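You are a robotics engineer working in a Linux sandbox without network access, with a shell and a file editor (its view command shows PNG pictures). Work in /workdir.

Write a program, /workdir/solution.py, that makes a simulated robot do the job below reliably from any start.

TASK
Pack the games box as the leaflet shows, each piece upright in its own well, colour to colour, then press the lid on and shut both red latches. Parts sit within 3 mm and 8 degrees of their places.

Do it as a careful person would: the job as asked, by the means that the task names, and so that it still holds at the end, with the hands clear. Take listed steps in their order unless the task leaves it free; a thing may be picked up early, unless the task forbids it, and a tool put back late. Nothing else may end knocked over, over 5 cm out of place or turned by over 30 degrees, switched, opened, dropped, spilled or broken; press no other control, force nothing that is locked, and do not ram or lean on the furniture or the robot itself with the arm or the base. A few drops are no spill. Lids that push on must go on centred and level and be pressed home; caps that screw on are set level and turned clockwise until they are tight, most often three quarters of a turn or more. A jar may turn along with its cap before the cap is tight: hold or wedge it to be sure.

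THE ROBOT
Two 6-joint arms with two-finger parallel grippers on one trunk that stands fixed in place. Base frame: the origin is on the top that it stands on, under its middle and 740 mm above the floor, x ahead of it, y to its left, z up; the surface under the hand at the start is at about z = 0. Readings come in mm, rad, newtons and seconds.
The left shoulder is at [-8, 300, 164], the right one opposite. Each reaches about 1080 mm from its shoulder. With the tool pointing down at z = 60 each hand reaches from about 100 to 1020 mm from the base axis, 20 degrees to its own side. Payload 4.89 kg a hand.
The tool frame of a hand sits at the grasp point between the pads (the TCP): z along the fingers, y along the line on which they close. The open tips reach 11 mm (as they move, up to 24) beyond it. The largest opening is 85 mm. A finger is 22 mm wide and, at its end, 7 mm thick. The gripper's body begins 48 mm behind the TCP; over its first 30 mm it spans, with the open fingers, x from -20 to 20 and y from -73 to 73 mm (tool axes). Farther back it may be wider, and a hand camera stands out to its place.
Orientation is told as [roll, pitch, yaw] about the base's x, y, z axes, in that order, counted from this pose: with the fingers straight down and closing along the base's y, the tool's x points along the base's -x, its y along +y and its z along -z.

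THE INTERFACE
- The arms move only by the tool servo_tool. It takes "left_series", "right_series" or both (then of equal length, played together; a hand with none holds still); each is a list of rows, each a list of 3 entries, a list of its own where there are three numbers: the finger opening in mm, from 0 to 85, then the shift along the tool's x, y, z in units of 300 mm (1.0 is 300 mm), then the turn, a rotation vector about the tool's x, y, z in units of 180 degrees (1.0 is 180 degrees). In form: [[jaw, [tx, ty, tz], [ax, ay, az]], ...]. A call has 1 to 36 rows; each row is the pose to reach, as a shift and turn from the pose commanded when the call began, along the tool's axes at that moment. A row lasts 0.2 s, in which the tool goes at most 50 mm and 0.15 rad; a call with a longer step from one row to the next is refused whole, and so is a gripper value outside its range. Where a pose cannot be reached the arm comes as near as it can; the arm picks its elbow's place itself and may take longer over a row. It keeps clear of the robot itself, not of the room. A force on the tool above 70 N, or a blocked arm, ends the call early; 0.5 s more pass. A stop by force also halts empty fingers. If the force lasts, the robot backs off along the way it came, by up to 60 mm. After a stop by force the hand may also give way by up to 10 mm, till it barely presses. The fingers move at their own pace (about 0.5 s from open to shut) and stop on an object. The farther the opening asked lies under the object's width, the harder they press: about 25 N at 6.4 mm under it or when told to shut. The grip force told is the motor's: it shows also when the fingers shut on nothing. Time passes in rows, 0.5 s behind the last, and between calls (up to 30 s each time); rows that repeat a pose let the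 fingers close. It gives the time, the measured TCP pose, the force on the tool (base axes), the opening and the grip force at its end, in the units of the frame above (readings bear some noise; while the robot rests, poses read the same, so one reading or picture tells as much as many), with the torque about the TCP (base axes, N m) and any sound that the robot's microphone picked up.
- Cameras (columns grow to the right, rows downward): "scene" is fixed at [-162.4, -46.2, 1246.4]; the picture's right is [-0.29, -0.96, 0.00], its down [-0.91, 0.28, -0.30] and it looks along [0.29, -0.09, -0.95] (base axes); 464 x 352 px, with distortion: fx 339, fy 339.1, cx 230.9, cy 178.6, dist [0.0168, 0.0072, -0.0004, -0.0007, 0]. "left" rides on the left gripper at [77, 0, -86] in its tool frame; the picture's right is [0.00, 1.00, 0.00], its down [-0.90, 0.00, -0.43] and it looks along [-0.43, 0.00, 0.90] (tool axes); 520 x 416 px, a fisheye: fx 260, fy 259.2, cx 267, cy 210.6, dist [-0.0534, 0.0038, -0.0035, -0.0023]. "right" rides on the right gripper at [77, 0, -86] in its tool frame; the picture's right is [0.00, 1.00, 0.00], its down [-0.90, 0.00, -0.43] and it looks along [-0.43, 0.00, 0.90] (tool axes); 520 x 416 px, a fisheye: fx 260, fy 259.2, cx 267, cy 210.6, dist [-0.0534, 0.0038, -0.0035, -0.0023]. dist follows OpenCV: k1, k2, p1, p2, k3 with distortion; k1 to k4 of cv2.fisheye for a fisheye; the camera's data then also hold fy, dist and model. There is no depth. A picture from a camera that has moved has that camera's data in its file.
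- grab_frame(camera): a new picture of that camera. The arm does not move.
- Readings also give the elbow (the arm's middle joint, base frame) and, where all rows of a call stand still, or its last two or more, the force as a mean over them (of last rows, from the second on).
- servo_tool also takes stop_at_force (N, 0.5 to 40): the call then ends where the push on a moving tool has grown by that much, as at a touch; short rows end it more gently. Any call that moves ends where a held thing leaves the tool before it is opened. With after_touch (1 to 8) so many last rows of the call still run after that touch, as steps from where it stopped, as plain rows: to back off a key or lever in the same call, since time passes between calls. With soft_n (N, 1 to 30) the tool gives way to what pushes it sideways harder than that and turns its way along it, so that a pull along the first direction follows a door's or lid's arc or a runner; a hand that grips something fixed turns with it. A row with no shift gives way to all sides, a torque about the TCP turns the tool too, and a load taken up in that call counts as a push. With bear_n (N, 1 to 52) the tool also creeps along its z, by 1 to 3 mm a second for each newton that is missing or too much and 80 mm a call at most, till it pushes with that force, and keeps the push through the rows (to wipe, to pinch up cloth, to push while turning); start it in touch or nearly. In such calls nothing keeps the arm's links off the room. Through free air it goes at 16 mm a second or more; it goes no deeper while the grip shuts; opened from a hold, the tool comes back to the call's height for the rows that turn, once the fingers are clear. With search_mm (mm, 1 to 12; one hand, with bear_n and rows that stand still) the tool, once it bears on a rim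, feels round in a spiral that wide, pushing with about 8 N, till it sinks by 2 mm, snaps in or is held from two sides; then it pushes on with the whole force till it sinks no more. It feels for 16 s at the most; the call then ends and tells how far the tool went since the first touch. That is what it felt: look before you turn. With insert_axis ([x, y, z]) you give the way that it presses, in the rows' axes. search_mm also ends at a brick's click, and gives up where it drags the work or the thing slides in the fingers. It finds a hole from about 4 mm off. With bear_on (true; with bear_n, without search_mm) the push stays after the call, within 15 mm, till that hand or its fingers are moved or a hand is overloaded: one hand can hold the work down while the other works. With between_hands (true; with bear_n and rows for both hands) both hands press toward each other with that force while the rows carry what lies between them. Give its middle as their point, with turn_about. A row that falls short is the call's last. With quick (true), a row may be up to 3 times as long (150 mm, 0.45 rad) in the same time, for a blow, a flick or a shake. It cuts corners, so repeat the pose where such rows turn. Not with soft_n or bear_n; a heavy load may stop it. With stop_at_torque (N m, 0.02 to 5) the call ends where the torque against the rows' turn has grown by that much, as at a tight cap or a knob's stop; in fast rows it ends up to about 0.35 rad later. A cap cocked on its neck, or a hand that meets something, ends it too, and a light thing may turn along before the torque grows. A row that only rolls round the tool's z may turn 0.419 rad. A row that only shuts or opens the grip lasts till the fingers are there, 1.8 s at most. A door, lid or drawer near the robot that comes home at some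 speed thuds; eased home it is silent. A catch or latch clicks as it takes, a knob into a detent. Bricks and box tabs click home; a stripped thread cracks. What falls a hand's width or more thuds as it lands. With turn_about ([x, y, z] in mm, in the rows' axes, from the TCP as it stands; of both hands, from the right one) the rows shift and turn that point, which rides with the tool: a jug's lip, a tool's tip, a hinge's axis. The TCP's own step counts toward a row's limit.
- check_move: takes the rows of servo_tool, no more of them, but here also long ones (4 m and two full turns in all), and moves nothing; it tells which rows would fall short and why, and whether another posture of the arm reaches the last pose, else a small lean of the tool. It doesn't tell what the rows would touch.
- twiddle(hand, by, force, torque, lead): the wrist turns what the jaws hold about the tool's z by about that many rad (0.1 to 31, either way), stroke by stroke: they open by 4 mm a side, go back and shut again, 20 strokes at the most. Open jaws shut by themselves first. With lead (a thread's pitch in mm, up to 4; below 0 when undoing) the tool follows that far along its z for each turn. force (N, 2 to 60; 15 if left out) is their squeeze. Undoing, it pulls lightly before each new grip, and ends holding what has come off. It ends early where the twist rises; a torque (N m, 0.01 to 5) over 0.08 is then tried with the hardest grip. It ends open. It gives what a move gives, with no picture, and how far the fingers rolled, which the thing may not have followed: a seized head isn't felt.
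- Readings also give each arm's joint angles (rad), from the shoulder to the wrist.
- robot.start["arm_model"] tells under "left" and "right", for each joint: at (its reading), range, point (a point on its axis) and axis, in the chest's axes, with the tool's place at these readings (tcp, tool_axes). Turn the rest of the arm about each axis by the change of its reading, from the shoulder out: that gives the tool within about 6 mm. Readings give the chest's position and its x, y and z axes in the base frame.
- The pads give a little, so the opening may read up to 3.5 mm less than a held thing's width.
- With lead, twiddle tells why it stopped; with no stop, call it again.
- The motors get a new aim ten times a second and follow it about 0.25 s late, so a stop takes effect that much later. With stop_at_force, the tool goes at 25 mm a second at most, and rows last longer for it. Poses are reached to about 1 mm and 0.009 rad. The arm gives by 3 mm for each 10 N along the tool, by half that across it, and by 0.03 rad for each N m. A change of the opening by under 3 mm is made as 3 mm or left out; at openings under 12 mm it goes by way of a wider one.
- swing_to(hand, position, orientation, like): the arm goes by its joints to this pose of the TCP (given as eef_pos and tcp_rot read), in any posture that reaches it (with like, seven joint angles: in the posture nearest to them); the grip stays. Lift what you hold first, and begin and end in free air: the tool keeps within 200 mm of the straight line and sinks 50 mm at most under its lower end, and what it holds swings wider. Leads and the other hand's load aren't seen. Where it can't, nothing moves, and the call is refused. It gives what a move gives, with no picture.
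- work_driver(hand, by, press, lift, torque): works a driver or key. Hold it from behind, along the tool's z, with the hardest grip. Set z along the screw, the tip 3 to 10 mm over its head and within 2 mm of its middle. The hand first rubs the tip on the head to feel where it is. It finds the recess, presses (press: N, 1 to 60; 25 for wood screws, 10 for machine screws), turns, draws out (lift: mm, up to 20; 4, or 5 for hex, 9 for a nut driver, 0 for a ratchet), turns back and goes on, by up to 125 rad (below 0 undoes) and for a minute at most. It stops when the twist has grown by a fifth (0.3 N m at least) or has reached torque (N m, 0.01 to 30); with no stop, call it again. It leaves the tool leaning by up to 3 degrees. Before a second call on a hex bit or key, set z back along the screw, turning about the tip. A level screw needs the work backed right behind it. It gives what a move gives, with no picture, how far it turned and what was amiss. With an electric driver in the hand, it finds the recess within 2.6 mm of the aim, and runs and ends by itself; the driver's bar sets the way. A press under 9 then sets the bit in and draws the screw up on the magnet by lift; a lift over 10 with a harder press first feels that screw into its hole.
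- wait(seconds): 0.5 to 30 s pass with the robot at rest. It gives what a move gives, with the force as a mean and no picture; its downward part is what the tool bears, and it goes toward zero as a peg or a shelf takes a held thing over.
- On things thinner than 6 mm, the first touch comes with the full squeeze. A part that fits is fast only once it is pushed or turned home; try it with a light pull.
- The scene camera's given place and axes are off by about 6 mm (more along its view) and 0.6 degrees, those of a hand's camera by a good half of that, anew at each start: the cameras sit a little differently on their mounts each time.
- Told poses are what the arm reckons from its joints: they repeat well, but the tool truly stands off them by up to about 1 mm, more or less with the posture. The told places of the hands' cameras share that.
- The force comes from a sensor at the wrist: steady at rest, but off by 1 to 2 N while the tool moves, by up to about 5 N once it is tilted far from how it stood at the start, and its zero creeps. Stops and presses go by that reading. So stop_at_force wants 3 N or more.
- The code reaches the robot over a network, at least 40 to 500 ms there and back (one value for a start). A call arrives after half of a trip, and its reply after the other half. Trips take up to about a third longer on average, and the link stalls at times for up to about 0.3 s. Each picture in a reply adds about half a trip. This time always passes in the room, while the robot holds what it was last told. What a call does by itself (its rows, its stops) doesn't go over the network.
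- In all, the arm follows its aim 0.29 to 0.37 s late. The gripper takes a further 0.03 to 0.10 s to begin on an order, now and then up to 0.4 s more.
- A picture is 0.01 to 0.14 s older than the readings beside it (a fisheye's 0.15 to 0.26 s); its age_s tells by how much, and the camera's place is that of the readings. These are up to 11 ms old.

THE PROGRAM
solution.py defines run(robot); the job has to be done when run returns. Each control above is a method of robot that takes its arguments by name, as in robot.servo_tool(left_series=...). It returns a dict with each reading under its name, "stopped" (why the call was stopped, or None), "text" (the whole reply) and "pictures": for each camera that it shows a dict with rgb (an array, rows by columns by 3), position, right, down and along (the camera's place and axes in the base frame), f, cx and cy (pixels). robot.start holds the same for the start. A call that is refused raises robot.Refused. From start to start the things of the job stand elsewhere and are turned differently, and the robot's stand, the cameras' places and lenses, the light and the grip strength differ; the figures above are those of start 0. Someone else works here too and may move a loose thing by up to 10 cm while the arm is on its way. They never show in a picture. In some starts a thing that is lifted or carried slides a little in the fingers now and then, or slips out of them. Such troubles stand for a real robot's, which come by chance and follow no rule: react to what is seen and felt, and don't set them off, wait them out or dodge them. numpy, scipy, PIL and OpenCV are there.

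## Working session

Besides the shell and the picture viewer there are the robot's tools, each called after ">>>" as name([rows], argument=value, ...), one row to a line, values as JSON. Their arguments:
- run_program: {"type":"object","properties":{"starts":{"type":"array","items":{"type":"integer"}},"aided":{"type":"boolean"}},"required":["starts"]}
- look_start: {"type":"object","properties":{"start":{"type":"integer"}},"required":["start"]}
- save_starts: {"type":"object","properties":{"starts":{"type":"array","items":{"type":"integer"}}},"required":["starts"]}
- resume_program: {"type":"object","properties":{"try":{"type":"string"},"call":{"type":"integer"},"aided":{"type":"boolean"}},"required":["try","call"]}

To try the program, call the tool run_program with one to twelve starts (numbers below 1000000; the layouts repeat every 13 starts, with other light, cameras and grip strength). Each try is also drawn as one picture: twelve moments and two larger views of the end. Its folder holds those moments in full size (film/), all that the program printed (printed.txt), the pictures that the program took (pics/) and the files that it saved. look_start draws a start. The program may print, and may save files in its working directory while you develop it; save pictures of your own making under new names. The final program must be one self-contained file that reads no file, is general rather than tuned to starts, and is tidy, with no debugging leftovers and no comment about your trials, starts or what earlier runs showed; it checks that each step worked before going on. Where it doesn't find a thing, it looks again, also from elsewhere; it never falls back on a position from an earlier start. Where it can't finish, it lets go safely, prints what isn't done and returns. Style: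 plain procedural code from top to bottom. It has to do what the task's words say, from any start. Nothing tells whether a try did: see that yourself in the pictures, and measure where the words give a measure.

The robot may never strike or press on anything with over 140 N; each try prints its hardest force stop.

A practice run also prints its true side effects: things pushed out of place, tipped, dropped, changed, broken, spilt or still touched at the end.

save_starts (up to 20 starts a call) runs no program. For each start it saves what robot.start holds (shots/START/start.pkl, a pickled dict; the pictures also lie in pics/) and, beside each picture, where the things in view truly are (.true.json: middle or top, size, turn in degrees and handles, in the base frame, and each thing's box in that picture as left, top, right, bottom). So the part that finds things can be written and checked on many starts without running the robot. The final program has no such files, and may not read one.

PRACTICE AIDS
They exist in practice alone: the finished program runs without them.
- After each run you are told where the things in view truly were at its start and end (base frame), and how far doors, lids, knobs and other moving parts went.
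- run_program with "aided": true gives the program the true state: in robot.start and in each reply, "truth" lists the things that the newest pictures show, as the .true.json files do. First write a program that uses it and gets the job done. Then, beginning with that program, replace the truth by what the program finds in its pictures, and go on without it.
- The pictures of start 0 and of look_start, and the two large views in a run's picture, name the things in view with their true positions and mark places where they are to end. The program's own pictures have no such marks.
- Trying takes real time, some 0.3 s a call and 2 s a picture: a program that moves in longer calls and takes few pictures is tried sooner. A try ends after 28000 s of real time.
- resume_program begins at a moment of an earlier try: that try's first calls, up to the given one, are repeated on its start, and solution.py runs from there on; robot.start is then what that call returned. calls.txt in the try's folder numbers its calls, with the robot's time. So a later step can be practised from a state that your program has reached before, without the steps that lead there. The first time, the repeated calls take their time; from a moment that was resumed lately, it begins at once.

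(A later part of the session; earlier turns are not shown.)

```bash
cd /workdir && cat src/p3*.py
```

```text
# ---------------------------------------------------------------- pictures

def look(robot, hand):
    """A picture from a hand at rest. Its camera's place also tells the bias of the hand's readings."""
    state["reading"] = robot.wait(seconds=0.5)
    picture = robot.grab_frame(camera=hand)["pictures"][hand]
    place, axes = measured_frame(hand)
    state["pictures"][hand] += 1
    state["bias"][hand] += (picture["position"] - place - axes @ CAMERA_PLACE) / state["pictures"][hand]
    return dict(picture, hand=hand, rgb=picture["rgb"].astype(np.float32),
                axes=np.array([picture["right"], picture["down"], picture["along"]]),
                balls=moved_balls(measured_frame(hand), hand_balls(measured_width(hand))))


def pixels(view, points, mount=None):
    """Where points show in a hand camera's fisheye picture."""
    mount = state["mount"][view["hand"]] if mount is None else mount
    q = ((points - view["position"]) @ view["axes"].T - mount[:3]) @ Rotation.from_rotvec(mount[3:]).as_matrix()
    off = np.hypot(q[..., 0], q[..., 1]) + 1e-9
    angle = np.minimum(np.arctan2(off, q[..., 2]), 1.3)
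    bent = angle * np.polyval([*view["dist"][3::-1], 1], angle ** 2) / off
    return np.stack([view["f"] * bent * q[..., 0] + view["cx"], view["fy"] * bent * q[..., 1] + view["cy"]], -1)


def eye_of(view):
    return view["position"] + state["mount"][view["hand"]][:3] @ view["axes"]


def flattened(view, points, level):
    """Where the lines of sight to the points meet the level plane at that height."""
    eye = eye_of(view)
    return eye[:2] + (points[..., :2] - eye[:2]) * (eye[2] - level) / np.maximum(eye[2] - points[..., 2:], 5)


def in_picture(view, places, margin=0):
    rows, columns = view["rgb"].shape[:2]
    u, v = places[..., 0], places[..., 1]
    return ((np.minimum(u, columns - 1 - u) > margin) & (np.minimum(v, rows - 1 - v) > margin)
            & (np.hypot(u - view["cx"], v - view["cy"]) < view["f"] - margin))


def colours_at(view, places):
    """Colours at these places of the picture; the table top gives 1, 1, 1."""
    places = places.astype(np.float32)
    colours = cv2.remap(view["rgb"], places[..., 0], places[..., 1], cv2.INTER_CUBIC)
    return colours * in_picture(view, places)[..., None] / state["table"][view["hand"]]


def table_colour(views):
    """The colour of the table top in one camera's wide views."""
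    ground = np.mgrid[0:450:6, -350:350:6, 0:1].reshape(3, -1).T.astype(float)
    samples = []
    for view in views:
        u, v = pixels(view, ground[unhidden(view, ground)]).astype(int).T
        samples.append(view["rgb"][v, u] + 1)
    samples = np.vstack(samples)
    brightness = samples.mean(1, keepdims=True)
    return np.median(samples / brightness, axis=0) * np.median(brightness)


def unhidden(view, points, but=None):
    """Which points lie in the picture and not behind the hand or a piece."""
    eye = eye_of(view)
    pieces = [moved_balls(frame_of(name), balls_of(name)) for name in PIECES if name in state["things"] and name != but]
    balls = np.vstack([view["balls"], *pieces])
    rays = points - eye
    lengths = np.linalg.norm(rays, axis=1, keepdims=True)
    ahead = (rays / lengths) @ (balls[:, :3] - eye).T
    aside = np.sqrt(np.maximum(((balls[:, :3] - eye) ** 2).sum(1) - ahead ** 2, 0))
    behind = (aside < balls[:, 3] + 0.008 * ahead) & (ahead > 0) & (ahead < lengths + 0.5 * balls[:, 3])
    return ~behind.any(1) & in_picture(view, pixels(view, points), 5)


def likeness(colours, colour):
    """From 0 to 1, how well each of the colours fits a named one."""
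    *tint, darkest, brightest = COLOURS[colour]
    brightness = colours.mean(-1)
    strength = np.hypot(*tint)
    origin = np.array([-0.03, -0.08]) if strength > 0.3 else np.zeros(2)
    seen, wanted = colours @ TINTS.T / (brightness[..., None] + 0.08) - origin, tint - origin
    along = seen @ wanted / (wanted @ wanted)
    across = np.abs(seen @ [wanted[1], -wanted[0]]) / np.linalg.norm(wanted)
    fits = [(along - 0.3) / 0.3, 2 - across / (0.03 + 0.05 * min(strength / 0.5, 1)), (2.6 - along) / 0.6,
            (brightness - darkest) / 0.1, (brightest - brightness) / 0.1]
    return np.clip(np.min(fits, axis=0), 0, 1).astype(np.float32)


def overhead(view, middle, level, cells, cell):
    """The picture redrawn as a square map of the level plane at that height."""
    offsets = np.arange(-cells, cells + 1) * cell
    grid = np.stack(np.broadcast_arrays(middle[0] + offsets, middle[1] + offsets[:, None], level), -1)
    return cv2.GaussianBlur(colours_at(view, pixels(view, grid)), (0, 0), 0.7)


def shape_scores(view, name, frames, reach, cell):
    """Slide a thing's coloured shape over the picture, from each of the frames by up to reach.

    A shape scores for its colour inside it and loses for that colour just outside it.
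    """
    parts = [part for part in parts_of(name) if part[1] in COLOURS]
    level = to_base(frames[0], parts[-1][0].mean(0))[2]
    middle = frames[0][0][:2]
    shapes = [[flattened(view, to_base(frame, part[0]), level) - middle for part in parts] for frame in frames]
    band = max(int(round(5 / cell)), 2)
    half = int(min(max(np.abs(flat).max() for shape in shapes for flat in shape), 300) / cell) + band + 1
    colours = overhead(view, middle, level, half + int(reach / cell), cell)
    maps = {colour: likeness(colours, colour) for _, colour, _ in parts}
    numbers = {colour: number for number, colour in enumerate(maps, 1)}
    scores = []
    for shape in shapes:
        canvas = np.zeros((2 * half + 1, 2 * half + 1), np.uint8)
        for flat, (_, colour, _) in zip(shape, parts):
            corners = cv2.convexHull(np.round((flat / cell + half) * 16).astype(np.int32))
            cv2.fillConvexPoly(canvas, corners, numbers[colour], shift=4)
        total = 1
        for colour, number in numbers.items():
            inside = (canvas == number).astype(np.float32)
            around = cv2.dilate(inside, np.ones((2 * band + 1, 2 * band + 1))) - inside
            kernel = inside / max(inside.sum(), 1) - around / max(around.sum(), 1)
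            total = total * np.maximum(cv2.matchTemplate(maps[colour], kernel, cv2.TM_CCORR), 0.02) ** (1 / len(maps))
        scores.append(total)
    return np.array(scores)


def match(views, name, frames, reach, cell):
    """The best score over all the views together, and the frame that gives it."""
    scores = sum(shape_scores(view, name, frames, reach, cell) for view in views) / len(views)
    best, row, column = np.unravel_index(scores.argmax(), scores.shape)
    shift = (np.array([column, row]) - int(reach / cell)) * cell
    return scores.max(), (frames[best][0] + np.append(shift, 0), frames[best][1])


def outline(view, name, frame):
    """Points on a thing's visible outlines: in its frame, their normals in the picture, and contrasts."""
    parts = [part for part in parts_of(name) if part[2]]
    spacing = 2.5 * eye_of(view)[2] / view["f"]
    hulls, found = [], []
    for points, _, _ in parts:
        flat = flattened(view, to_base(frame, points), 0)
        order = cv2.convexHull(flat.astype(np.float32), returnPoints=False)[:, 0]
        order = np.append(order, order[0])
        hulls.append((points[order], flat[order]))
    for k, ((corners, flat), (_, colour, around)) in enumerate(zip(hulls, parts)):
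        along = np.append(0, np.cumsum(np.linalg.norm(np.diff(flat, axis=0), axis=1) + 1e-6))
        stations = np.arange(spacing / 2, along[-1], spacing)
        points, before, after = (np.stack([np.interp(stations + step, along, c) for c in corners.T], 1)
                                 for step in (0, -0.3 * spacing, 0.3 * spacing))
        keep = np.ones(len(points), bool)
        seen = flattened(view, to_base(frame, points), 0)
        for j, (_, other) in enumerate(hulls):
            if j != k and around == "table":
                keep &= [cv2.pointPolygonTest(other.astype(np.float32), tuple(p), True) < -spacing / 2 for p in seen]
        tangents = pixels(view, to_base(frame, after)) - pixels(view, to_base(frame, before))
        normals = tangents[:, ::-1] * [-1, 1] / (np.linalg.norm(tangents, axis=1, keepdims=True) + 1e-9)
        if colour in ("shade", "brown"):
            contrast = -np.ones(3)
        else:
            step = np.subtract(COLOURS[colour][:2], COLOURS[around][:2])
            contrast = step @ TINTS / np.linalg.norm(step) / min(np.linalg.norm(step), 0.4)
        found.append(np.hstack([points, normals, np.tile(contrast, (len(points), 1))])[keep])
    found = np.vstack(found)
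    found = found[unhidden(view, to_base(frame, found[:, :3]), name)]
    if name in PIECES and "box" in state["things"]:
        found = found[in_sight(view, to_base(frame, found[:, :3]), solids_of("box", frame_of("box")))]
    return found[:, :3], found[:, 3:5], found[:, 5:]


def find_edges(view, name, frame, reach):
    """Look across a thing's outlines for their edges: points, normals, places found, weights."""
    points, normals, contrasts = outline(view, name, frame)
    if not len(points):
        return points, normals, normals, np.zeros(0)
    starts = pixels(view, to_base(frame, points))
    steps = np.arange(-reach - 1, reach + 1.01, 0.25)
    colours = colours_at(view, starts[:, None] + steps[:, None] * normals[:, None])
    signal = (colours * contrasts[:, None]).sum(2) / (colours.mean(2).max(1, keepdims=True) + 0.08)
    fall = -4 * gaussian_filter1d(signal, 3, axis=1, order=1, mode="nearest")
    peak = (fall * np.exp(-0.3 * (steps / reach) ** 2))[:, 4:-4].argmax(1) + 4
    before, top, after = (fall[np.arange(len(peak)), peak + k] for k in (-1, 0, 1))
    offsets = steps[peak] + 0.25 * np.clip((after - before) / np.maximum(4 * top - 2 * before - 2 * after, 1e-6), -1, 1)
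    weights = np.clip((top - 0.06) / 0.14, 0, 1) * (top >= 0.98 * np.maximum(before, after))
    return points, normals, starts + offsets[:, None] * normals, weights


def edge_misses(view, frame, edges, mount=None):
    points, normals, places, _ = edges
    return ((pixels(view, to_base(frame, points), mount) - places) * normals).sum(1)


def nudged(frame, change, axes=np.eye(3)):
    """A frame shifted along, and turned in degrees about, these axes."""
    return frame[0] + axes @ change[:3], Rotation.from_rotvec(axes @ change[3:], degrees=True).as_matrix() @ frame[1]


def fit(views, name, frame, leeway=(20, 20, 0, 0, 0, 20), axes=np.eye(3), reaches=(5, 3, 2)):
    """Pull a thing's outlines onto the pictures' edges, moving it within the leeway.

    Returns the frame, the share of the outlines that lies on edges, and each view's edges.
    """
    leeway, change = np.array(leeway, float), np.zeros(6)

    def misses(c):
        return np.concatenate([edge_misses(view, nudged(frame, c * leeway, axes), e) for view, e in zip(views, edges)])

    for reach in reaches:
        edges = [find_edges(view, name, nudged(frame, change * leeway, axes), reach) for view in views]
        weights = np.concatenate([e[3] for e in edges])
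        if weights.sum() < 5:
            return frame, 0.0, edges
        change = least_squares(lambda c: np.append(weights * misses(c), 0.5 * c), change,
                               loss="cauchy", f_scale=reach / 4, max_nfev=12).x
    return nudged(frame, change * leeway, axes), np.mean((np.abs(misses(change)) < 0.8) & (weights > 0.2)), edges


def mount_from(views, frame):
    """The camera's offset on its mount that makes several views of the insert agree.

    Returns the offset, the insert's frame, and the share of the edges that then fit.
    """
    edges = []
    for view in views:
        turns = [nudged(frame, np.array([0, 0, 0, 0, 0, turn])) for turn in range(-6, 7, 2)]
        edges += fit([view], "insert", match([view], "insert", turns, 30, 2)[1], (20, 20, 8, 2, 2, 20))[2]

    def insert_at(c):
        return nudged(frame, np.array([c[6], c[7], 0, 0, 0, c[8]]))

    def misses(c):
        return np.concatenate([e[3] * edge_misses(view, insert_at(c), e, c[:6]) for view, e in zip(views, edges)])

    c = np.zeros(9)
    for scale in (5, 0.4):
        c = least_squares(lambda c: np.r_[misses(c), c[:3] / 10, c[3:6] * 60], c, loss="cauchy", f_scale=scale, x_scale="jac").x
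    good = (np.abs(misses(c)) < 0.6) & (np.concatenate([e[3] for e in edges]) > 0.2)
    return c[:6], insert_at(c), min(part.mean() for part in np.split(good, np.cumsum([len(e[3]) for e in edges])[:-1]))


# ---------------------------------------------------------------- finding things

def open_line(points, eyes, solids):
    """Which lines from the points to the eyes pass through none of the solids."""
    rays = points[..., None, :] + np.linspace(-0.02, 0.7, 50)[:, None] * (eyes - points)[..., None, :]
    return distance_to(solids, rays).min(-1) > 0


def in_sight(view, points, solids):
    """Which points lie over the table, in the picture, and behind none of the solids."""
    over_table = np.all((points[:, :2] > TABLE[0]) & (points[:, :2] < TABLE[1]), axis=1)
    return over_table & in_picture(view, pixels(view, points), 5) & open_line(points, eye_of(view), solids)


def shows_pips(view, frame):
    """Dark spots on top tell a die from a glint."""
    top = np.stack(np.broadcast_arrays(*np.meshgrid(np.arange(-10, 11), np.arange(-10, 11)), 22), -1)
    light = cv2.GaussianBlur(colours_at(view, pixels(view, to_base(frame, top))).mean(2), (0, 0), 1)
    return (light / (cv2.morphologyEx(light, cv2.MORPH_CLOSE, np.ones((9, 9))) + 0.01))[3:-3, 3:-3].min() < 0.88


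def spots_of(view, name):
    """The places that show a patch of a piece's colour."""
    eye = eye_of(view)
    cell = eye[2] / 200
    alike = likeness(overhead(view, eye, 20, 270, cell), PIECES[name][1])
    spots = cv2.GaussianBlur(alike, (0, 0), 5 / cell) - cv2.GaussianBlur(alike, (0, 0), 18 / cell)
    rows, columns = np.nonzero((spots > 0.15) & (spots == cv2.dilate(spots, np.ones((int(30 / cell),) * 2))))
    places = np.c_[eye[:2] + (np.c_[columns, rows] - 270) * cell, np.full(len(rows), 20.0)]
    places = places[np.argsort(-spots[rows, columns])]
    twins = [(middle, axes, half + 7, radius) for other in PIECES
             if other != name and other in state["things"] and PIECES[other][1] == PIECES[name][1]
             for middle, axes, half, radius in solids_of(other, frame_of(other))]
    return places[in_sight(view, places + [0, 0, 4], obstacles(name) + robot_feet() + twins)][:6]


def sightings(view, name, places):
    """Where near these places a piece may stand in this view: (score, frame)."""
    kind, found = kind_of(name), []
    for x, y, _ in places:
        turns = range(0, SYMMETRY[kind], 6) if kind in SYMMETRY else [0]
        reach = 34 if kind in ("cards", "timer") else 20
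        score, frame = match([view], name, [flat_frame(x, y, 0, turn) for turn in turns], reach, eye_of(view)[2] / 285)
        if score > 0.25 and all(gap_between(frame, other) > 8 for _, other in found):
            frame, support, _ = fit([view], name, frame, (20, 20, 0, 0, 0, 20 * (kind in SYMMETRY)), reaches=(3, 2, 2))
            if kind != "die" or shows_pips(view, frame):
                found.append((score * support, frame))
    return found


def gap_between(a, b):
    return np.linalg.norm(a[0][:2] - b[0][:2])


def find_piece(name, views):
    """Note the place on which the views agree best. Tells whether there is one."""
    found = [sighting for view in views for sighting in sightings(view, name, spots_of(view, name))]
    votes = [score + sum(s for s, other in found if gap_between(frame, other) < 18) for score, frame in found]
    if max(votes, default=0) > 0.6:
        state["things"][name] = found[np.argmax(votes)][1]
    return max(votes, default=0) > 0.6


def piece_seen_again(view, name):
    """Correct a standing piece's frame by a close view, also if it was moved. Tells whether it shows."""
    known = frame_of(name)
    nearby = [place for place in spots_of(view, name) if np.linalg.norm((place - known[0])[:2]) < 150]
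    found = [(score - 0.001 * gap_between(frame, known) + 0.1 * (gap_between(frame, known) < 10), frame)
             for score, frame in sightings(view, name, [known[0], *nearby])]
    score, frame = max(found, key=lambda sighting: sighting[0], default=(0, None))
    if score > 0.3:
        state["things"][name] = frame
    return score > 0.3


def likelihood(score, support):
    """How much speaks for a large thing: its colours, and more so an outline that lies on edges."""
    return score * support ** 0.5 + max(support - 0.5, 0) / 2


def find_large(name, views):
    """Note the frame of the insert, box, lid, leaflet or ball. Tells whether a view shows it."""
    turns = {"insert": range(0, 360, 6), "leaflet": range(-24, 25, 4), "ball": [0]}.get(name, range(0, 180, 6))
    level = frame_of(name)[0][2] if name in state["things"] else 0
    least, found = {"insert": 0.1, "leaflet": 0.15}.get(name, 0.2), []
    for view in views:
        eye = eye_of(view)
        score, frame = match([view], name, [flat_frame(eye[0], eye[1], level, turn) for turn in turns], 0.8 * eye[2], 4)
        if score > least / 3 and np.all((frame[0][:2] > TABLE[0]) & (frame[0][:2] < TABLE[1])):
            score, frame = match([view], name, [turned(frame, turn) for turn in (-4, -2, 0, 2, 4)], 24, 2)
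            frame, support, _ = fit([view], name, frame, reaches=(6, 3, 2))
            found.append((likelihood(score, support), frame))
    score, frame = max(found, key=lambda sighting: sighting[0], default=(0, None))
    if score > least:
        state["things"][name] = frame
    return score > least


def levels_under(name, place):
    """The heights at which a fallen thing may rest there."""
    if name not in PIECES:
        return [0, SIZES["box"][2]]
    return [frame_of(carrier)[0][2] + height for carrier, height in (("insert", 14), ("insert", 4), ("lid", 14))
            if np.all(np.abs(to_local(frame_of(carrier), place)[:2]) < SIZES[carrier][:2])] or [0]


def stances_seen(views, name, place):
    """How well each way of lying near this place fits the views: (score, frame)."""
    kind = kind_of(name)
    spins = {"insert": (0, 90, 180, 270), "lid": (0, 90), "cards": (0, 90)}.get(kind, [0])
    reach, cell = (20, eye_of(views[0])[2] / 200) if name in PIECES else (160, 5)
    levels = levels_under(name, place)
    propped = PROPPED_TILTS.get(kind, (30, 60)) if name in PIECES and min(levels) > 0 and len(views) > 1 else ()
    for tilt in TILTS.get(kind, (0, 90)) + propped:
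        for level in levels:
            frames = resting_frames(name, np.append(place[:2], level), tilt, 12, spins)
            score, frame = match(views, name, frames, reach, cell)
            leeway = (20, 20, 10, 15, 15, 20) if len(views) > 1 else (20, 20, 0, 0, 0, 20)
            frame, support, _ = fit(views, name, frame, leeway, reaches=(7, 5, 3, 2) if propped else (4, 3, 2) if name in PIECES else (12, 8, 5, 3, 2))
            yield score * support ** 0.5 if name in PIECES else likelihood(score, support), frame
            if name not in PIECES and support > 0.75:
                return


def lettering():
    """The word on the card pack, drawn at two pixels to the mm."""
    canvas = cv2.putText(np.zeros((200, 600), np.uint8), "CARDS", (20, 150), cv2.FONT_HERSHEY_SIMPLEX, 5, 255, 22)
    left, top, width, height = cv2.boundingRect(canvas)
    word = cv2.resize(canvas[top:top + height, left:left + width], (77, 19), interpolation=cv2.INTER_AREA)
    return cv2.GaussianBlur(word.astype(np.float32), (0, 0), 1)


def top_evidence(view, name, frame):
    """How much a view speaks for the top of a piece being where the frame has it."""
    kind, sight = kind_of(name), to_local(frame, eye_of(view)) - half_sizes(name) * [0, 0, 1]
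    sight /= np.linalg.norm(sight)

    def colours(x, y, z):
        return colours_at(view, pixels(view, to_base(frame, np.stack(np.broadcast_arrays(x, y, z), -1))))

    near, row = np.linspace(-2, 2, 5), np.linspace(-2, 2, 5)[:, None]
    if kind == "tub":
        return likeness(colours(*(13 * sight[:2] / np.hypot(*sight[:2])), 6 + row), "white").mean()
    if kind == "shaker":
        return sight[2] * np.clip(2 - 22 * colours(3 * near, 3 * row, 40 * (sight[2] > 0)).mean(), -1, 1)
    if kind == "timer" and abs(sight[2]) < 0.4:
        sand, glass = (colours(near, row, z).mean((0, 1)) for z in (13, 29))
        return 10 * (sand / sand.mean() - glass / glass.mean()) @ TINTS[1]
    if kind == "die" and sight[2] > 0.35:
        light = colours(5.3 * np.arange(-1, 2), 5.3 * np.arange(-1, 2)[:, None], 22).mean(2).ravel()
        return max((light[1::2].min() - light[::2].max()) / (light.max() + 0.01) - 0.15, -0.1)
    if kind == "cards" and abs(sight[1]) > 0.3:
        face = np.sign(sight[1])
        light = colours(face * np.arange(22, -22, -0.5), face * 8, np.arange(28, 14, -0.5)[:, None]).mean(2)
        return cv2.matchTemplate(light.astype(np.float32), lettering(), cv2.TM_CCOEFF_NORMED).max()
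    return 0


def right_way_round(views, name, frame):
    """Of the frames that give a piece the same outline, the one whose top the views show."""
    kind = kind_of(name)
    pivot = np.array([0, 0, 23.2 if kind == "tub" else half_sizes(name)[2]])
    turns = {"pawn": [(0, 0)], "die": [(0, 0), (180, 0), (90, 0), (-90, 0), (0, 90), (0, -90)]}.get(kind, [(0, 0), (180, 0)])
    frames = [compose(frame, (pivot - axes @ pivot, axes)) for axes in Rotation.from_euler("xy", turns, degrees=True).as_matrix()]
    return max(frames, key=lambda f: np.mean([top_evidence(view, name, f) for view in views]) + 0.01 * f[1][2, 2])


def tidied(name, frame):
    """Drop what is only noise in a fallen thing's frame: a slight tilt, a round piece's spin."""
    middle, axis = middle_of(name, frame), frame[1][:, 2]
    if tilt_of(frame) < (12 if name in PIECES else 3):
        level = min([0, *levels_under(name, middle)], key=lambda height: abs(height - frame[0][2]))
        return flat_frame(*middle[:2], level if abs(level - frame[0][2]) < 4 else frame[0][2], yaw_of(frame))
    if kind_of(name) in SYMMETRY:
        return frame
    return frame[0], Rotation.from_euler("yz", [np.arccos(axis[2]), np.arctan2(axis[1], axis[0])]).as_matrix()


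def find_fallen(name, views, within=np.inf):
    """Note the frame of a thing that may lie any way up. Tells whether the views show it."""
    known = middle_of(name, frame_of(name))
    places, found = [] if name in PIECES else [known], []
    for place in (place for view in views if name in PIECES for place in spots_of(view, name)):
        if np.linalg.norm((place - known)[:2]) < within and all(np.linalg.norm(place - other) > 20 for other in places):
            places.append(place)
    for place in places:
        if name in PIECES:
            showing = [view for view in views if in_sight(view, place[None] + [0, 0, 4], obstacles(name))[0]]
        else:
            showing = [view for view in views if np.linalg.norm((eye_of(view) - place)[:2]) < 150]
        for score, frame in stances_seen(showing, name, place) if showing else ():
            upright = flat_frame(*middle_of(name, frame) - [0, 0, 11], yaw_of(frame))
            if kind_of(name) != "die" or any(shows_pips(view, upright) for view in showing):
                found.append((score, frame))
    score, frame = max(found, key=lambda stance: stance[0], default=(0, None))
    least = 0.12 if name == "insert" else 0.3
    if score > least:
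        state["things"][name] = tidied(name, right_way_round(views, name, frame) if name in PIECES else frame)
    return score > least


def find(name, views):
    upset = name in state["upset"]
    if name in PIECES:
        return find_fallen(name, views) if upset else find_piece(name, views)
    return find_large(name, views[-1:] if upset else views) or upset and find_fallen(name, views[-2:])


def seen_again(view, name):
    """Correct a thing's frame by a close view, also if it was moved. Tells whether it shows."""
    if name in PIECES:
        return piece_seen_again(view, name)
    for searched in (False, True):
        if searched and not find_large(name, [view]):
            return False
        frame, support, edges = fit([view], name, frame_of(name))
        if support > (0.6 if searched or gap_between(frame, frame_of(name)) > 1.5 else 0.4) and len(edges[0][0]) > 80:
            state["things"][name] = frame
            return True
    return False


def label_end(view):
    """-1 or 1: the end of the empty box that bears the pale green label."""
    patch = np.stack(np.broadcast_arrays(*np.meshgrid(np.arange(60, 81), np.arange(-14, 15)), 2), -1)
    ends = [colours_at(view, pixels(view, to_base(frame_of("box"), patch * [end, 1, 1]))).mean((0, 1)) for end in (-1, 1)]
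    return -1 if ends[0][0] / ends[0][1] < ends[1][0] / ends[1][1] else 1
```

```bash
cd /workdir && cat src/p4*.py src/p5*.py
```

```text
# ---------------------------------------------------------------- clearance and routes

def tip_reach(opening):
    """How far the finger tips stand beyond the grasp point."""
    return np.sqrt(57.15 ** 2 - (opening / 2 - 5.4) ** 2) - 32.5


def tip_drop(opening, lean):
    """How far the lowest corner of a leaning hand's finger tips lies under the grasp point."""
    return tip_reach(opening) * np.cos(np.radians(lean)) + 11 * abs(np.sin(np.radians(lean)))


def hand_balls(opening):
    """Balls [x, y, z, radius] in the tool frame that cover fingers, body and camera."""
    tip, inner = tip_reach(opening), opening / 2
    balls = [[0, 0, -105, 42], [0, 0, -145, 42], [0, 0, -190, 42], [55, 0, -120, 25]]
    for s in (-1, 1):
        balls += [[x, s * (inner + 4), tip - back, 4] for x in (-7, 7) for back in (4, 12, 20, 28)]
        balls += [[x, s * (inner + out), tip - back, radius] for x in (-6, 6)
                  for out, back, radius in ((7, 35, 7), (13, 46, 11), (22, 52, 9))]
        balls += [[0, s * 18, -70, 22], [0, s * 50, -68, 16], [0, s * 50, -88, 19], [82, s * 10, -102, 22]]
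    return np.array(balls, float)


def arm_directions(hand, wrists):
    """Heading of the arm's plane for these wrist places, and the unit vectors out and inward."""
    offset = wrists[..., :2] - BASE[hand]
    swing = np.arcsin(np.minimum(ARM_OFFSET / np.linalg.norm(offset, axis=-1), 1))
    heading = np.arctan2(offset[..., 1], offset[..., 0]) + SIDE[hand] * swing
    c, s, zero = np.cos(heading), np.sin(heading), np.zeros_like(heading)
    return np.degrees(heading), np.stack([c, s, zero], -1), SIDE[hand] * np.stack([s, -c, zero], -1)


def robot_feet():
    """The arms' bases and the camera mast between them."""
    bracket = solid(flat_frame(0, 0, 0, 0), [-12, 0, 80], [68, 22, 36], 10)
    return [*(post(*base, 92, 0, 125) for base in BASE.values()), post(0, 0, 46, 0, 45), post(-10, 0, 28, 0, 500), bracket]


def fixed_solids(hand):
    """The robot's fixed parts, the other arm where it is parked, and what lies beyond the table."""
    other = OTHER[hand]
    outward = about_z(SIDE[other] * PARK_HEADING)
    shoulder = BASE[other] - SIDE[other] * ARM_OFFSET * outward[:2, 1]
    elbow = BASE[other] - 75 * outward[:2, 0]
    return [*robot_feet(), post(*BASE[other], 76, 0, 235), post(*shoulder, 75, 100, 680),
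            post(*(shoulder + elbow - BASE[other]), 65, 300, 680), post(*elbow, 80, 480, 680),
            solid(flat_frame(FAR_BOUND, 0, 0, 0), [100, 0, 500], [100, 1500, 600])]


def margins(hand, poses, opening, solids, load=None):
    """For each pose, the mm to spare towards the ends of the arm's reach, the robot itself and the solids."""
    poses = np.atleast_2d(poses)
    axes = tool_axes(poses)
    tips, palms, wrists = (poses[:, :3] - back * axes[:, :, 2] for back in (0, HAND_LENGTH / 2, HAND_LENGTH))
    _, out, inward = arm_directions(hand, wrists)
    link = SIDE[hand] * np.cross(inward, axes[:, :, 2])
    link /= np.linalg.norm(link, axis=1, keepdims=True)
    joint = wrists - WRIST_LINK * link
    arm = np.stack([wrists, joint, joint - 50 * link, joint - 125 * inward, joint - 175 * inward], 1)
    balls = hand_balls(opening) if load is None else np.vstack([hand_balls(opening), load])
    points = tips[:, None] + np.einsum("nij,kj->nki", axes, balls[:, :3])

    shoulder = np.append(BASE[hand], SHOULDER_HEIGHT)
    span = np.linalg.norm(joint - ARM_OFFSET * inward - shoulder, axis=1)
    roll = np.degrees(np.arccos(np.clip(-(axes[:, :, 0] * link).sum(1), -1, 1)))
    barred = [np.linalg.norm(np.c_[tips - pose[:3], 2 * wrap(poses[:, 3:] - pose[3:])], axis=1) - 30
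              for pose in state["barred"][hand]]
    reach = np.min([815 - span, span - 152, np.linalg.norm(wrists[:, :2] - BASE[hand], axis=1) - 160,
                    5 * (172 - roll), *barred], axis=0)

    def from_shoulder(places, upper_arm):
        away = places - shoulder
        ahead, across = (away * out[:, None]).sum(2), (away * inward[:, None]).sum(2)
        above = away[..., 2].clip(max=0 if upper_arm else None)
        return np.sqrt(ahead ** 2 + above ** 2 + (across - across.clip(0, ARM_OFFSET + 4 + 16 * upper_arm)) ** 2)

    bodies = [from_shoulder(np.stack([tips, palms, joint, arm[:, 3]], 1), False) - [116, 176, 154, 154],
              from_shoulder(points, True) - 64 - balls[:, 3],
              *(np.linalg.norm(np.stack([tips, palms], 1)[..., :2] - base, axis=2) - [131, 145] for base in BASE.values()),
              np.linalg.norm(np.stack([palms, wrists], 1)[..., :2] - MAST, axis=2) - [105, 90]]

    solids = solids + fixed_solids(hand)
    rooms = [distance_to(solids, points) - balls[:, 3], distance_to(solids, arm) - 52, arm[..., 2] - 60,
             (points[..., 2] - balls[:, 3])[:, balls[:, 2] < -50]]
    return np.array([reach, np.hstack(bodies).min(1) + state["daring"], np.hstack(rooms).min(1)])


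def clearance(hand, poses, opening, solids, load=None):
    return margins(hand, poses, opening, solids, load).min(0)


def unwound(hand, poses):
    """The same poses, with the yaw that the wrist reaches without passing its stop."""
    poses = np.array(poses, float)
    heading = arm_directions(hand, poses[..., :3] - HAND_LENGTH * tool_axes(poses)[..., 2])[0]
    poses[..., 3] = heading + wrap(poses[..., 3] - heading)
    return poses


def in_steps(corners, step, turn=7.5):
    """Poses along the straight lines through the corners, in steps no longer than given."""
    poses = []
    for a, b in zip(corners[:-1], corners[1:]):
        count = int(np.ceil(max(np.linalg.norm((b - a)[:3]) / step, np.linalg.norm((b - a)[3:]) / turn, 1)))
        poses += [a + (b - a) * k / count for k in range(1, count + 1)]
    return np.array(poses)


def routes(hand, start, goal, heights):
    """Ways up, across and down again: straight, or round the arm's base at various distances."""
    ends = np.array([start[:2], goal[:2]]) - BASE[hand]
    radii, angles = np.hypot(*ends.T), np.arctan2(ends[:, 1], ends[:, 0])
    count = int(np.ceil(max(np.hypot(np.ptp(radii), radii.max() * np.ptp(angles)) / 36,
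                            np.linalg.norm((goal - start)[3:]) / 7.4, 1)))
    t = np.linspace(0, 1, count + 1)
    low, high = sorted([start[2], goal[2]])
    levels = {max(height, end) for height in heights for end in (low, high)}
    for height in sorted(levels, key=lambda level: abs(level - high)):
        for bulge in (None, 0, 40, -60, 90, -150):
            across = start + t[:, None] * (goal - start)
            across[:, 2] = height
            if bulge is not None:
                radius = np.interp(t, [0, 1], radii) + bulge * np.sin(np.pi * t)
                angle = np.interp(t, [0, 1], angles)
                across[:, :2] = BASE[hand] + radius[:, None] * np.c_[np.cos(angle), np.sin(angle)]
            across = across[int(abs(height - start[2]) < 8):len(across) - (abs(height - goal[2]) < 8)]
            yield in_steps([start, *across, goal], 44)


def best_route(hand, start, goal, opening, solids, load=None, heights=(115, 130, 150, 210, 290, PARK_HEIGHT), keep=18):
    """The first route that is as clear as can be asked for, else the clearest; and its room to the solids."""
    ends = unwound(hand, [start, goal])
    at_ends = margins(hand, ends, opening, solids, load)[:, None]
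    best = (-np.inf,)
    for route in routes(hand, *ends, heights):
        poses = in_steps([ends[0], *route], 20)
        room = margins(hand, poses, opening, solids, load)
        from_ends = np.linalg.norm(poses[:, None, :3] - ends[:, :3], axis=2)
        wanted = np.minimum((at_ends + 0.06 * from_ends).min(2) - 2, [[6], [10], [keep]])
        best = max(best, ((room - wanted).min(), route, room[2].min()), key=lambda option: option[0])
        if best[0] >= 0:
            break
    return best[1:]

# ---------------------------------------------------------------- moving

def measured_frame(hand):
    reading = state["reading"]
    axes = Rotation.from_euler("xyz", reading[hand + "_tcp_rot"]).as_matrix() * [-1, 1, -1]
    return reading[hand + "_eef_pos"] + state["bias"][hand], axes


def measured_pose(hand):
    return unwound(hand, pose_of(measured_frame(hand)))


def measured_width(hand):
    return state["reading"][hand + "_width"]


def measured_force(hand):
    return np.array(state["reading"][hand + "_wrist_force"], float)


def rows_for(hand, poses):
    place, axes = measured_frame(hand)
    shifts = (poses[:, :3] - place) @ axes / 300
    turns = Rotation.from_matrix(axes.T @ tool_axes(poses)).as_rotvec() / np.pi
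    return [[state["jaw"][hand], shift.tolist(), turn.tolist()] for shift, turn in zip(shifts, turns)]


def note_packed(name):
    state["packed"].append(name)
    state["upset"].discard(name)


def note_astray(name):
    state["things"][name] = well_frame(name)
    state["packed"].remove(name)
    state["upset"].add(name)


def note_fall():
    """The held thing has left the fingers; it has to be looked for from here on."""
    name, frame = state["held"], frame_of(state["held"])
    state["things"][name] = flat_frame(*frame[0][:2], min(frame[0][2], 0 if name in PIECES else 58), yaw_of(frame))
    state["upset"].add(name)
    state["held"] = None
    raise Setback(f"the {name} slipped out of the fingers")


def play(robot, hand, poses, checked=True, **options):
    """Run through the poses, one a row. Returns why the robot stopped early, or None."""
    poses = np.atleast_2d(poses)
    while len(poses):
        too_far = np.abs(poses[:36, 3:] - poses[0, 3:]).sum(1) > 165
        count = np.argmax(too_far) if too_far.any() else 36
        series = {hand + "_series": rows_for(hand, poses[:count])}
        short = checked and re.search(r"fall short: row (\d+)", robot.check_move(**series)["text"])
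        if short:
            state["barred"][hand].append(poses[int(short[1]) - 1])
            raise OutOfReach(f"the {hand} arm cannot go that way")
        state["reading"] = robot.servo_tool(**series, **options)
        stopped = state["reading"]["stopped"]
        if state["held"] and ("left the tool" in (stopped or "") or measured_width(hand) < 6):
            note_fall()
        if stopped:
            return stopped
        poses = poses[count:]
    return None


def slide(robot, hand, goal, step=30, **options):
    """Go straight to a pose nearby."""
    start = measured_pose(hand)
    goal = np.array(goal, float)
    goal[3] = start[3] + wrap(goal[3] - start[3])
    return play(robot, hand, in_steps([start, goal], step), **options)


def settle(robot, hand, goal, tolerance=0.35, tries=4):
    """Creep up on a pose: the joints stick a little, so one move seldom lands exactly."""
    for _ in range(tries):
        miss = measured_pose(hand) - goal
        if np.hypot(miss[0], miss[1]) < tolerance and abs(miss[2]) < 1 and abs(wrap(miss[3])) < 0.6:
            return
        slide(robot, hand, goal, checked=False)


def set_jaw(robot, hand, opening):
    state["jaw"][hand] = float(opening)
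    still = [state["jaw"][hand], [0, 0, 0], [0, 0, 0]]
    state["reading"] = robot.servo_tool(**{hand + "_series": [still, still]})


def travel(robot, hand, goal, opening=None, **route_options):
    """Go to a pose by a clear route, with what the hand carries."""
    if opening is not None:
        state["jaw"][hand] = float(opening)
    width = max(state["jaw"][hand], measured_width(hand))
    start, solids, load = measured_pose(hand), obstacles(), carried_balls()
    route, room = best_route(hand, start, goal, width, solids, load, **route_options)
    at_ends = margins(hand, [start, goal], width, solids, load)[2]
    if room < min(*at_ends, 3) - 3:
        hub = sweep_pose(hand, READY_HEADING)
        legs, rooms = zip(*(best_route(hand, a, b, width, solids, load) for a, b in ((start, hub), (hub, goal))))
        if min(rooms) > room:
            route, room = np.vstack(legs), min(rooms)
    if room < min(at_ends[0], 0) - 6:
        raise Setback("no clear route")
    stopped = play(robot, hand, np.vstack([route, route[-1]]))
    if stopped or np.linalg.norm(measured_pose(hand)[:3] - goal[:3]) > 6:
        raise Setback(f"the {hand} hand did not arrive: {stopped}")


def sweep_pose(hand, heading):
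    """The drawn-in pose of an arm that points this far to its own side."""
    place = about_z(SIDE[hand] * heading) @ [PARK_RADIUS, -SIDE[hand] * ARM_OFFSET, 0]
    return hand_pose(*(place[:2] + BASE[hand]), PARK_HEIGHT, SIDE[hand] * heading)


def heading_of(hand):
    """How far an arm points to its own side."""
    return wrap(SIDE[hand] * arm_directions(hand, measured_pose(hand)[:3])[0] - 60) + 60


def sweep(robot, headings):
    """Swing drawn-in arms round their bases. Returns why the robot stopped early, or None."""
    poses = {hand: [sweep_pose(hand, step) for step in np.linspace(heading_of(hand), heading, 28)]
             for hand, heading in headings.items()}
    state["reading"] = robot.servo_tool(**{hand + "_series": rows_for(hand, np.array(poses[hand])) for hand in poses})
    return state["reading"]["stopped"]


def use_hand(robot, hand):
    """Only one arm is over the table at a time; the other waits behind its base."""
    if state["hand"] == hand:
        return
    other = OTHER[hand]
    travel(robot, other, sweep_pose(other, max(heading_of(other), READY_HEADING)))
    if state["hand"] is None:
        sweep(robot, {other: PARK_HEADING})
    elif sweep(robot, {other: PARK_HEADING, hand: READY_HEADING}):
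        sweep(robot, {other: READY_HEADING, hand: PARK_HEADING})
        raise Setback("the arms could not change places")
    state["hand"] = hand
```

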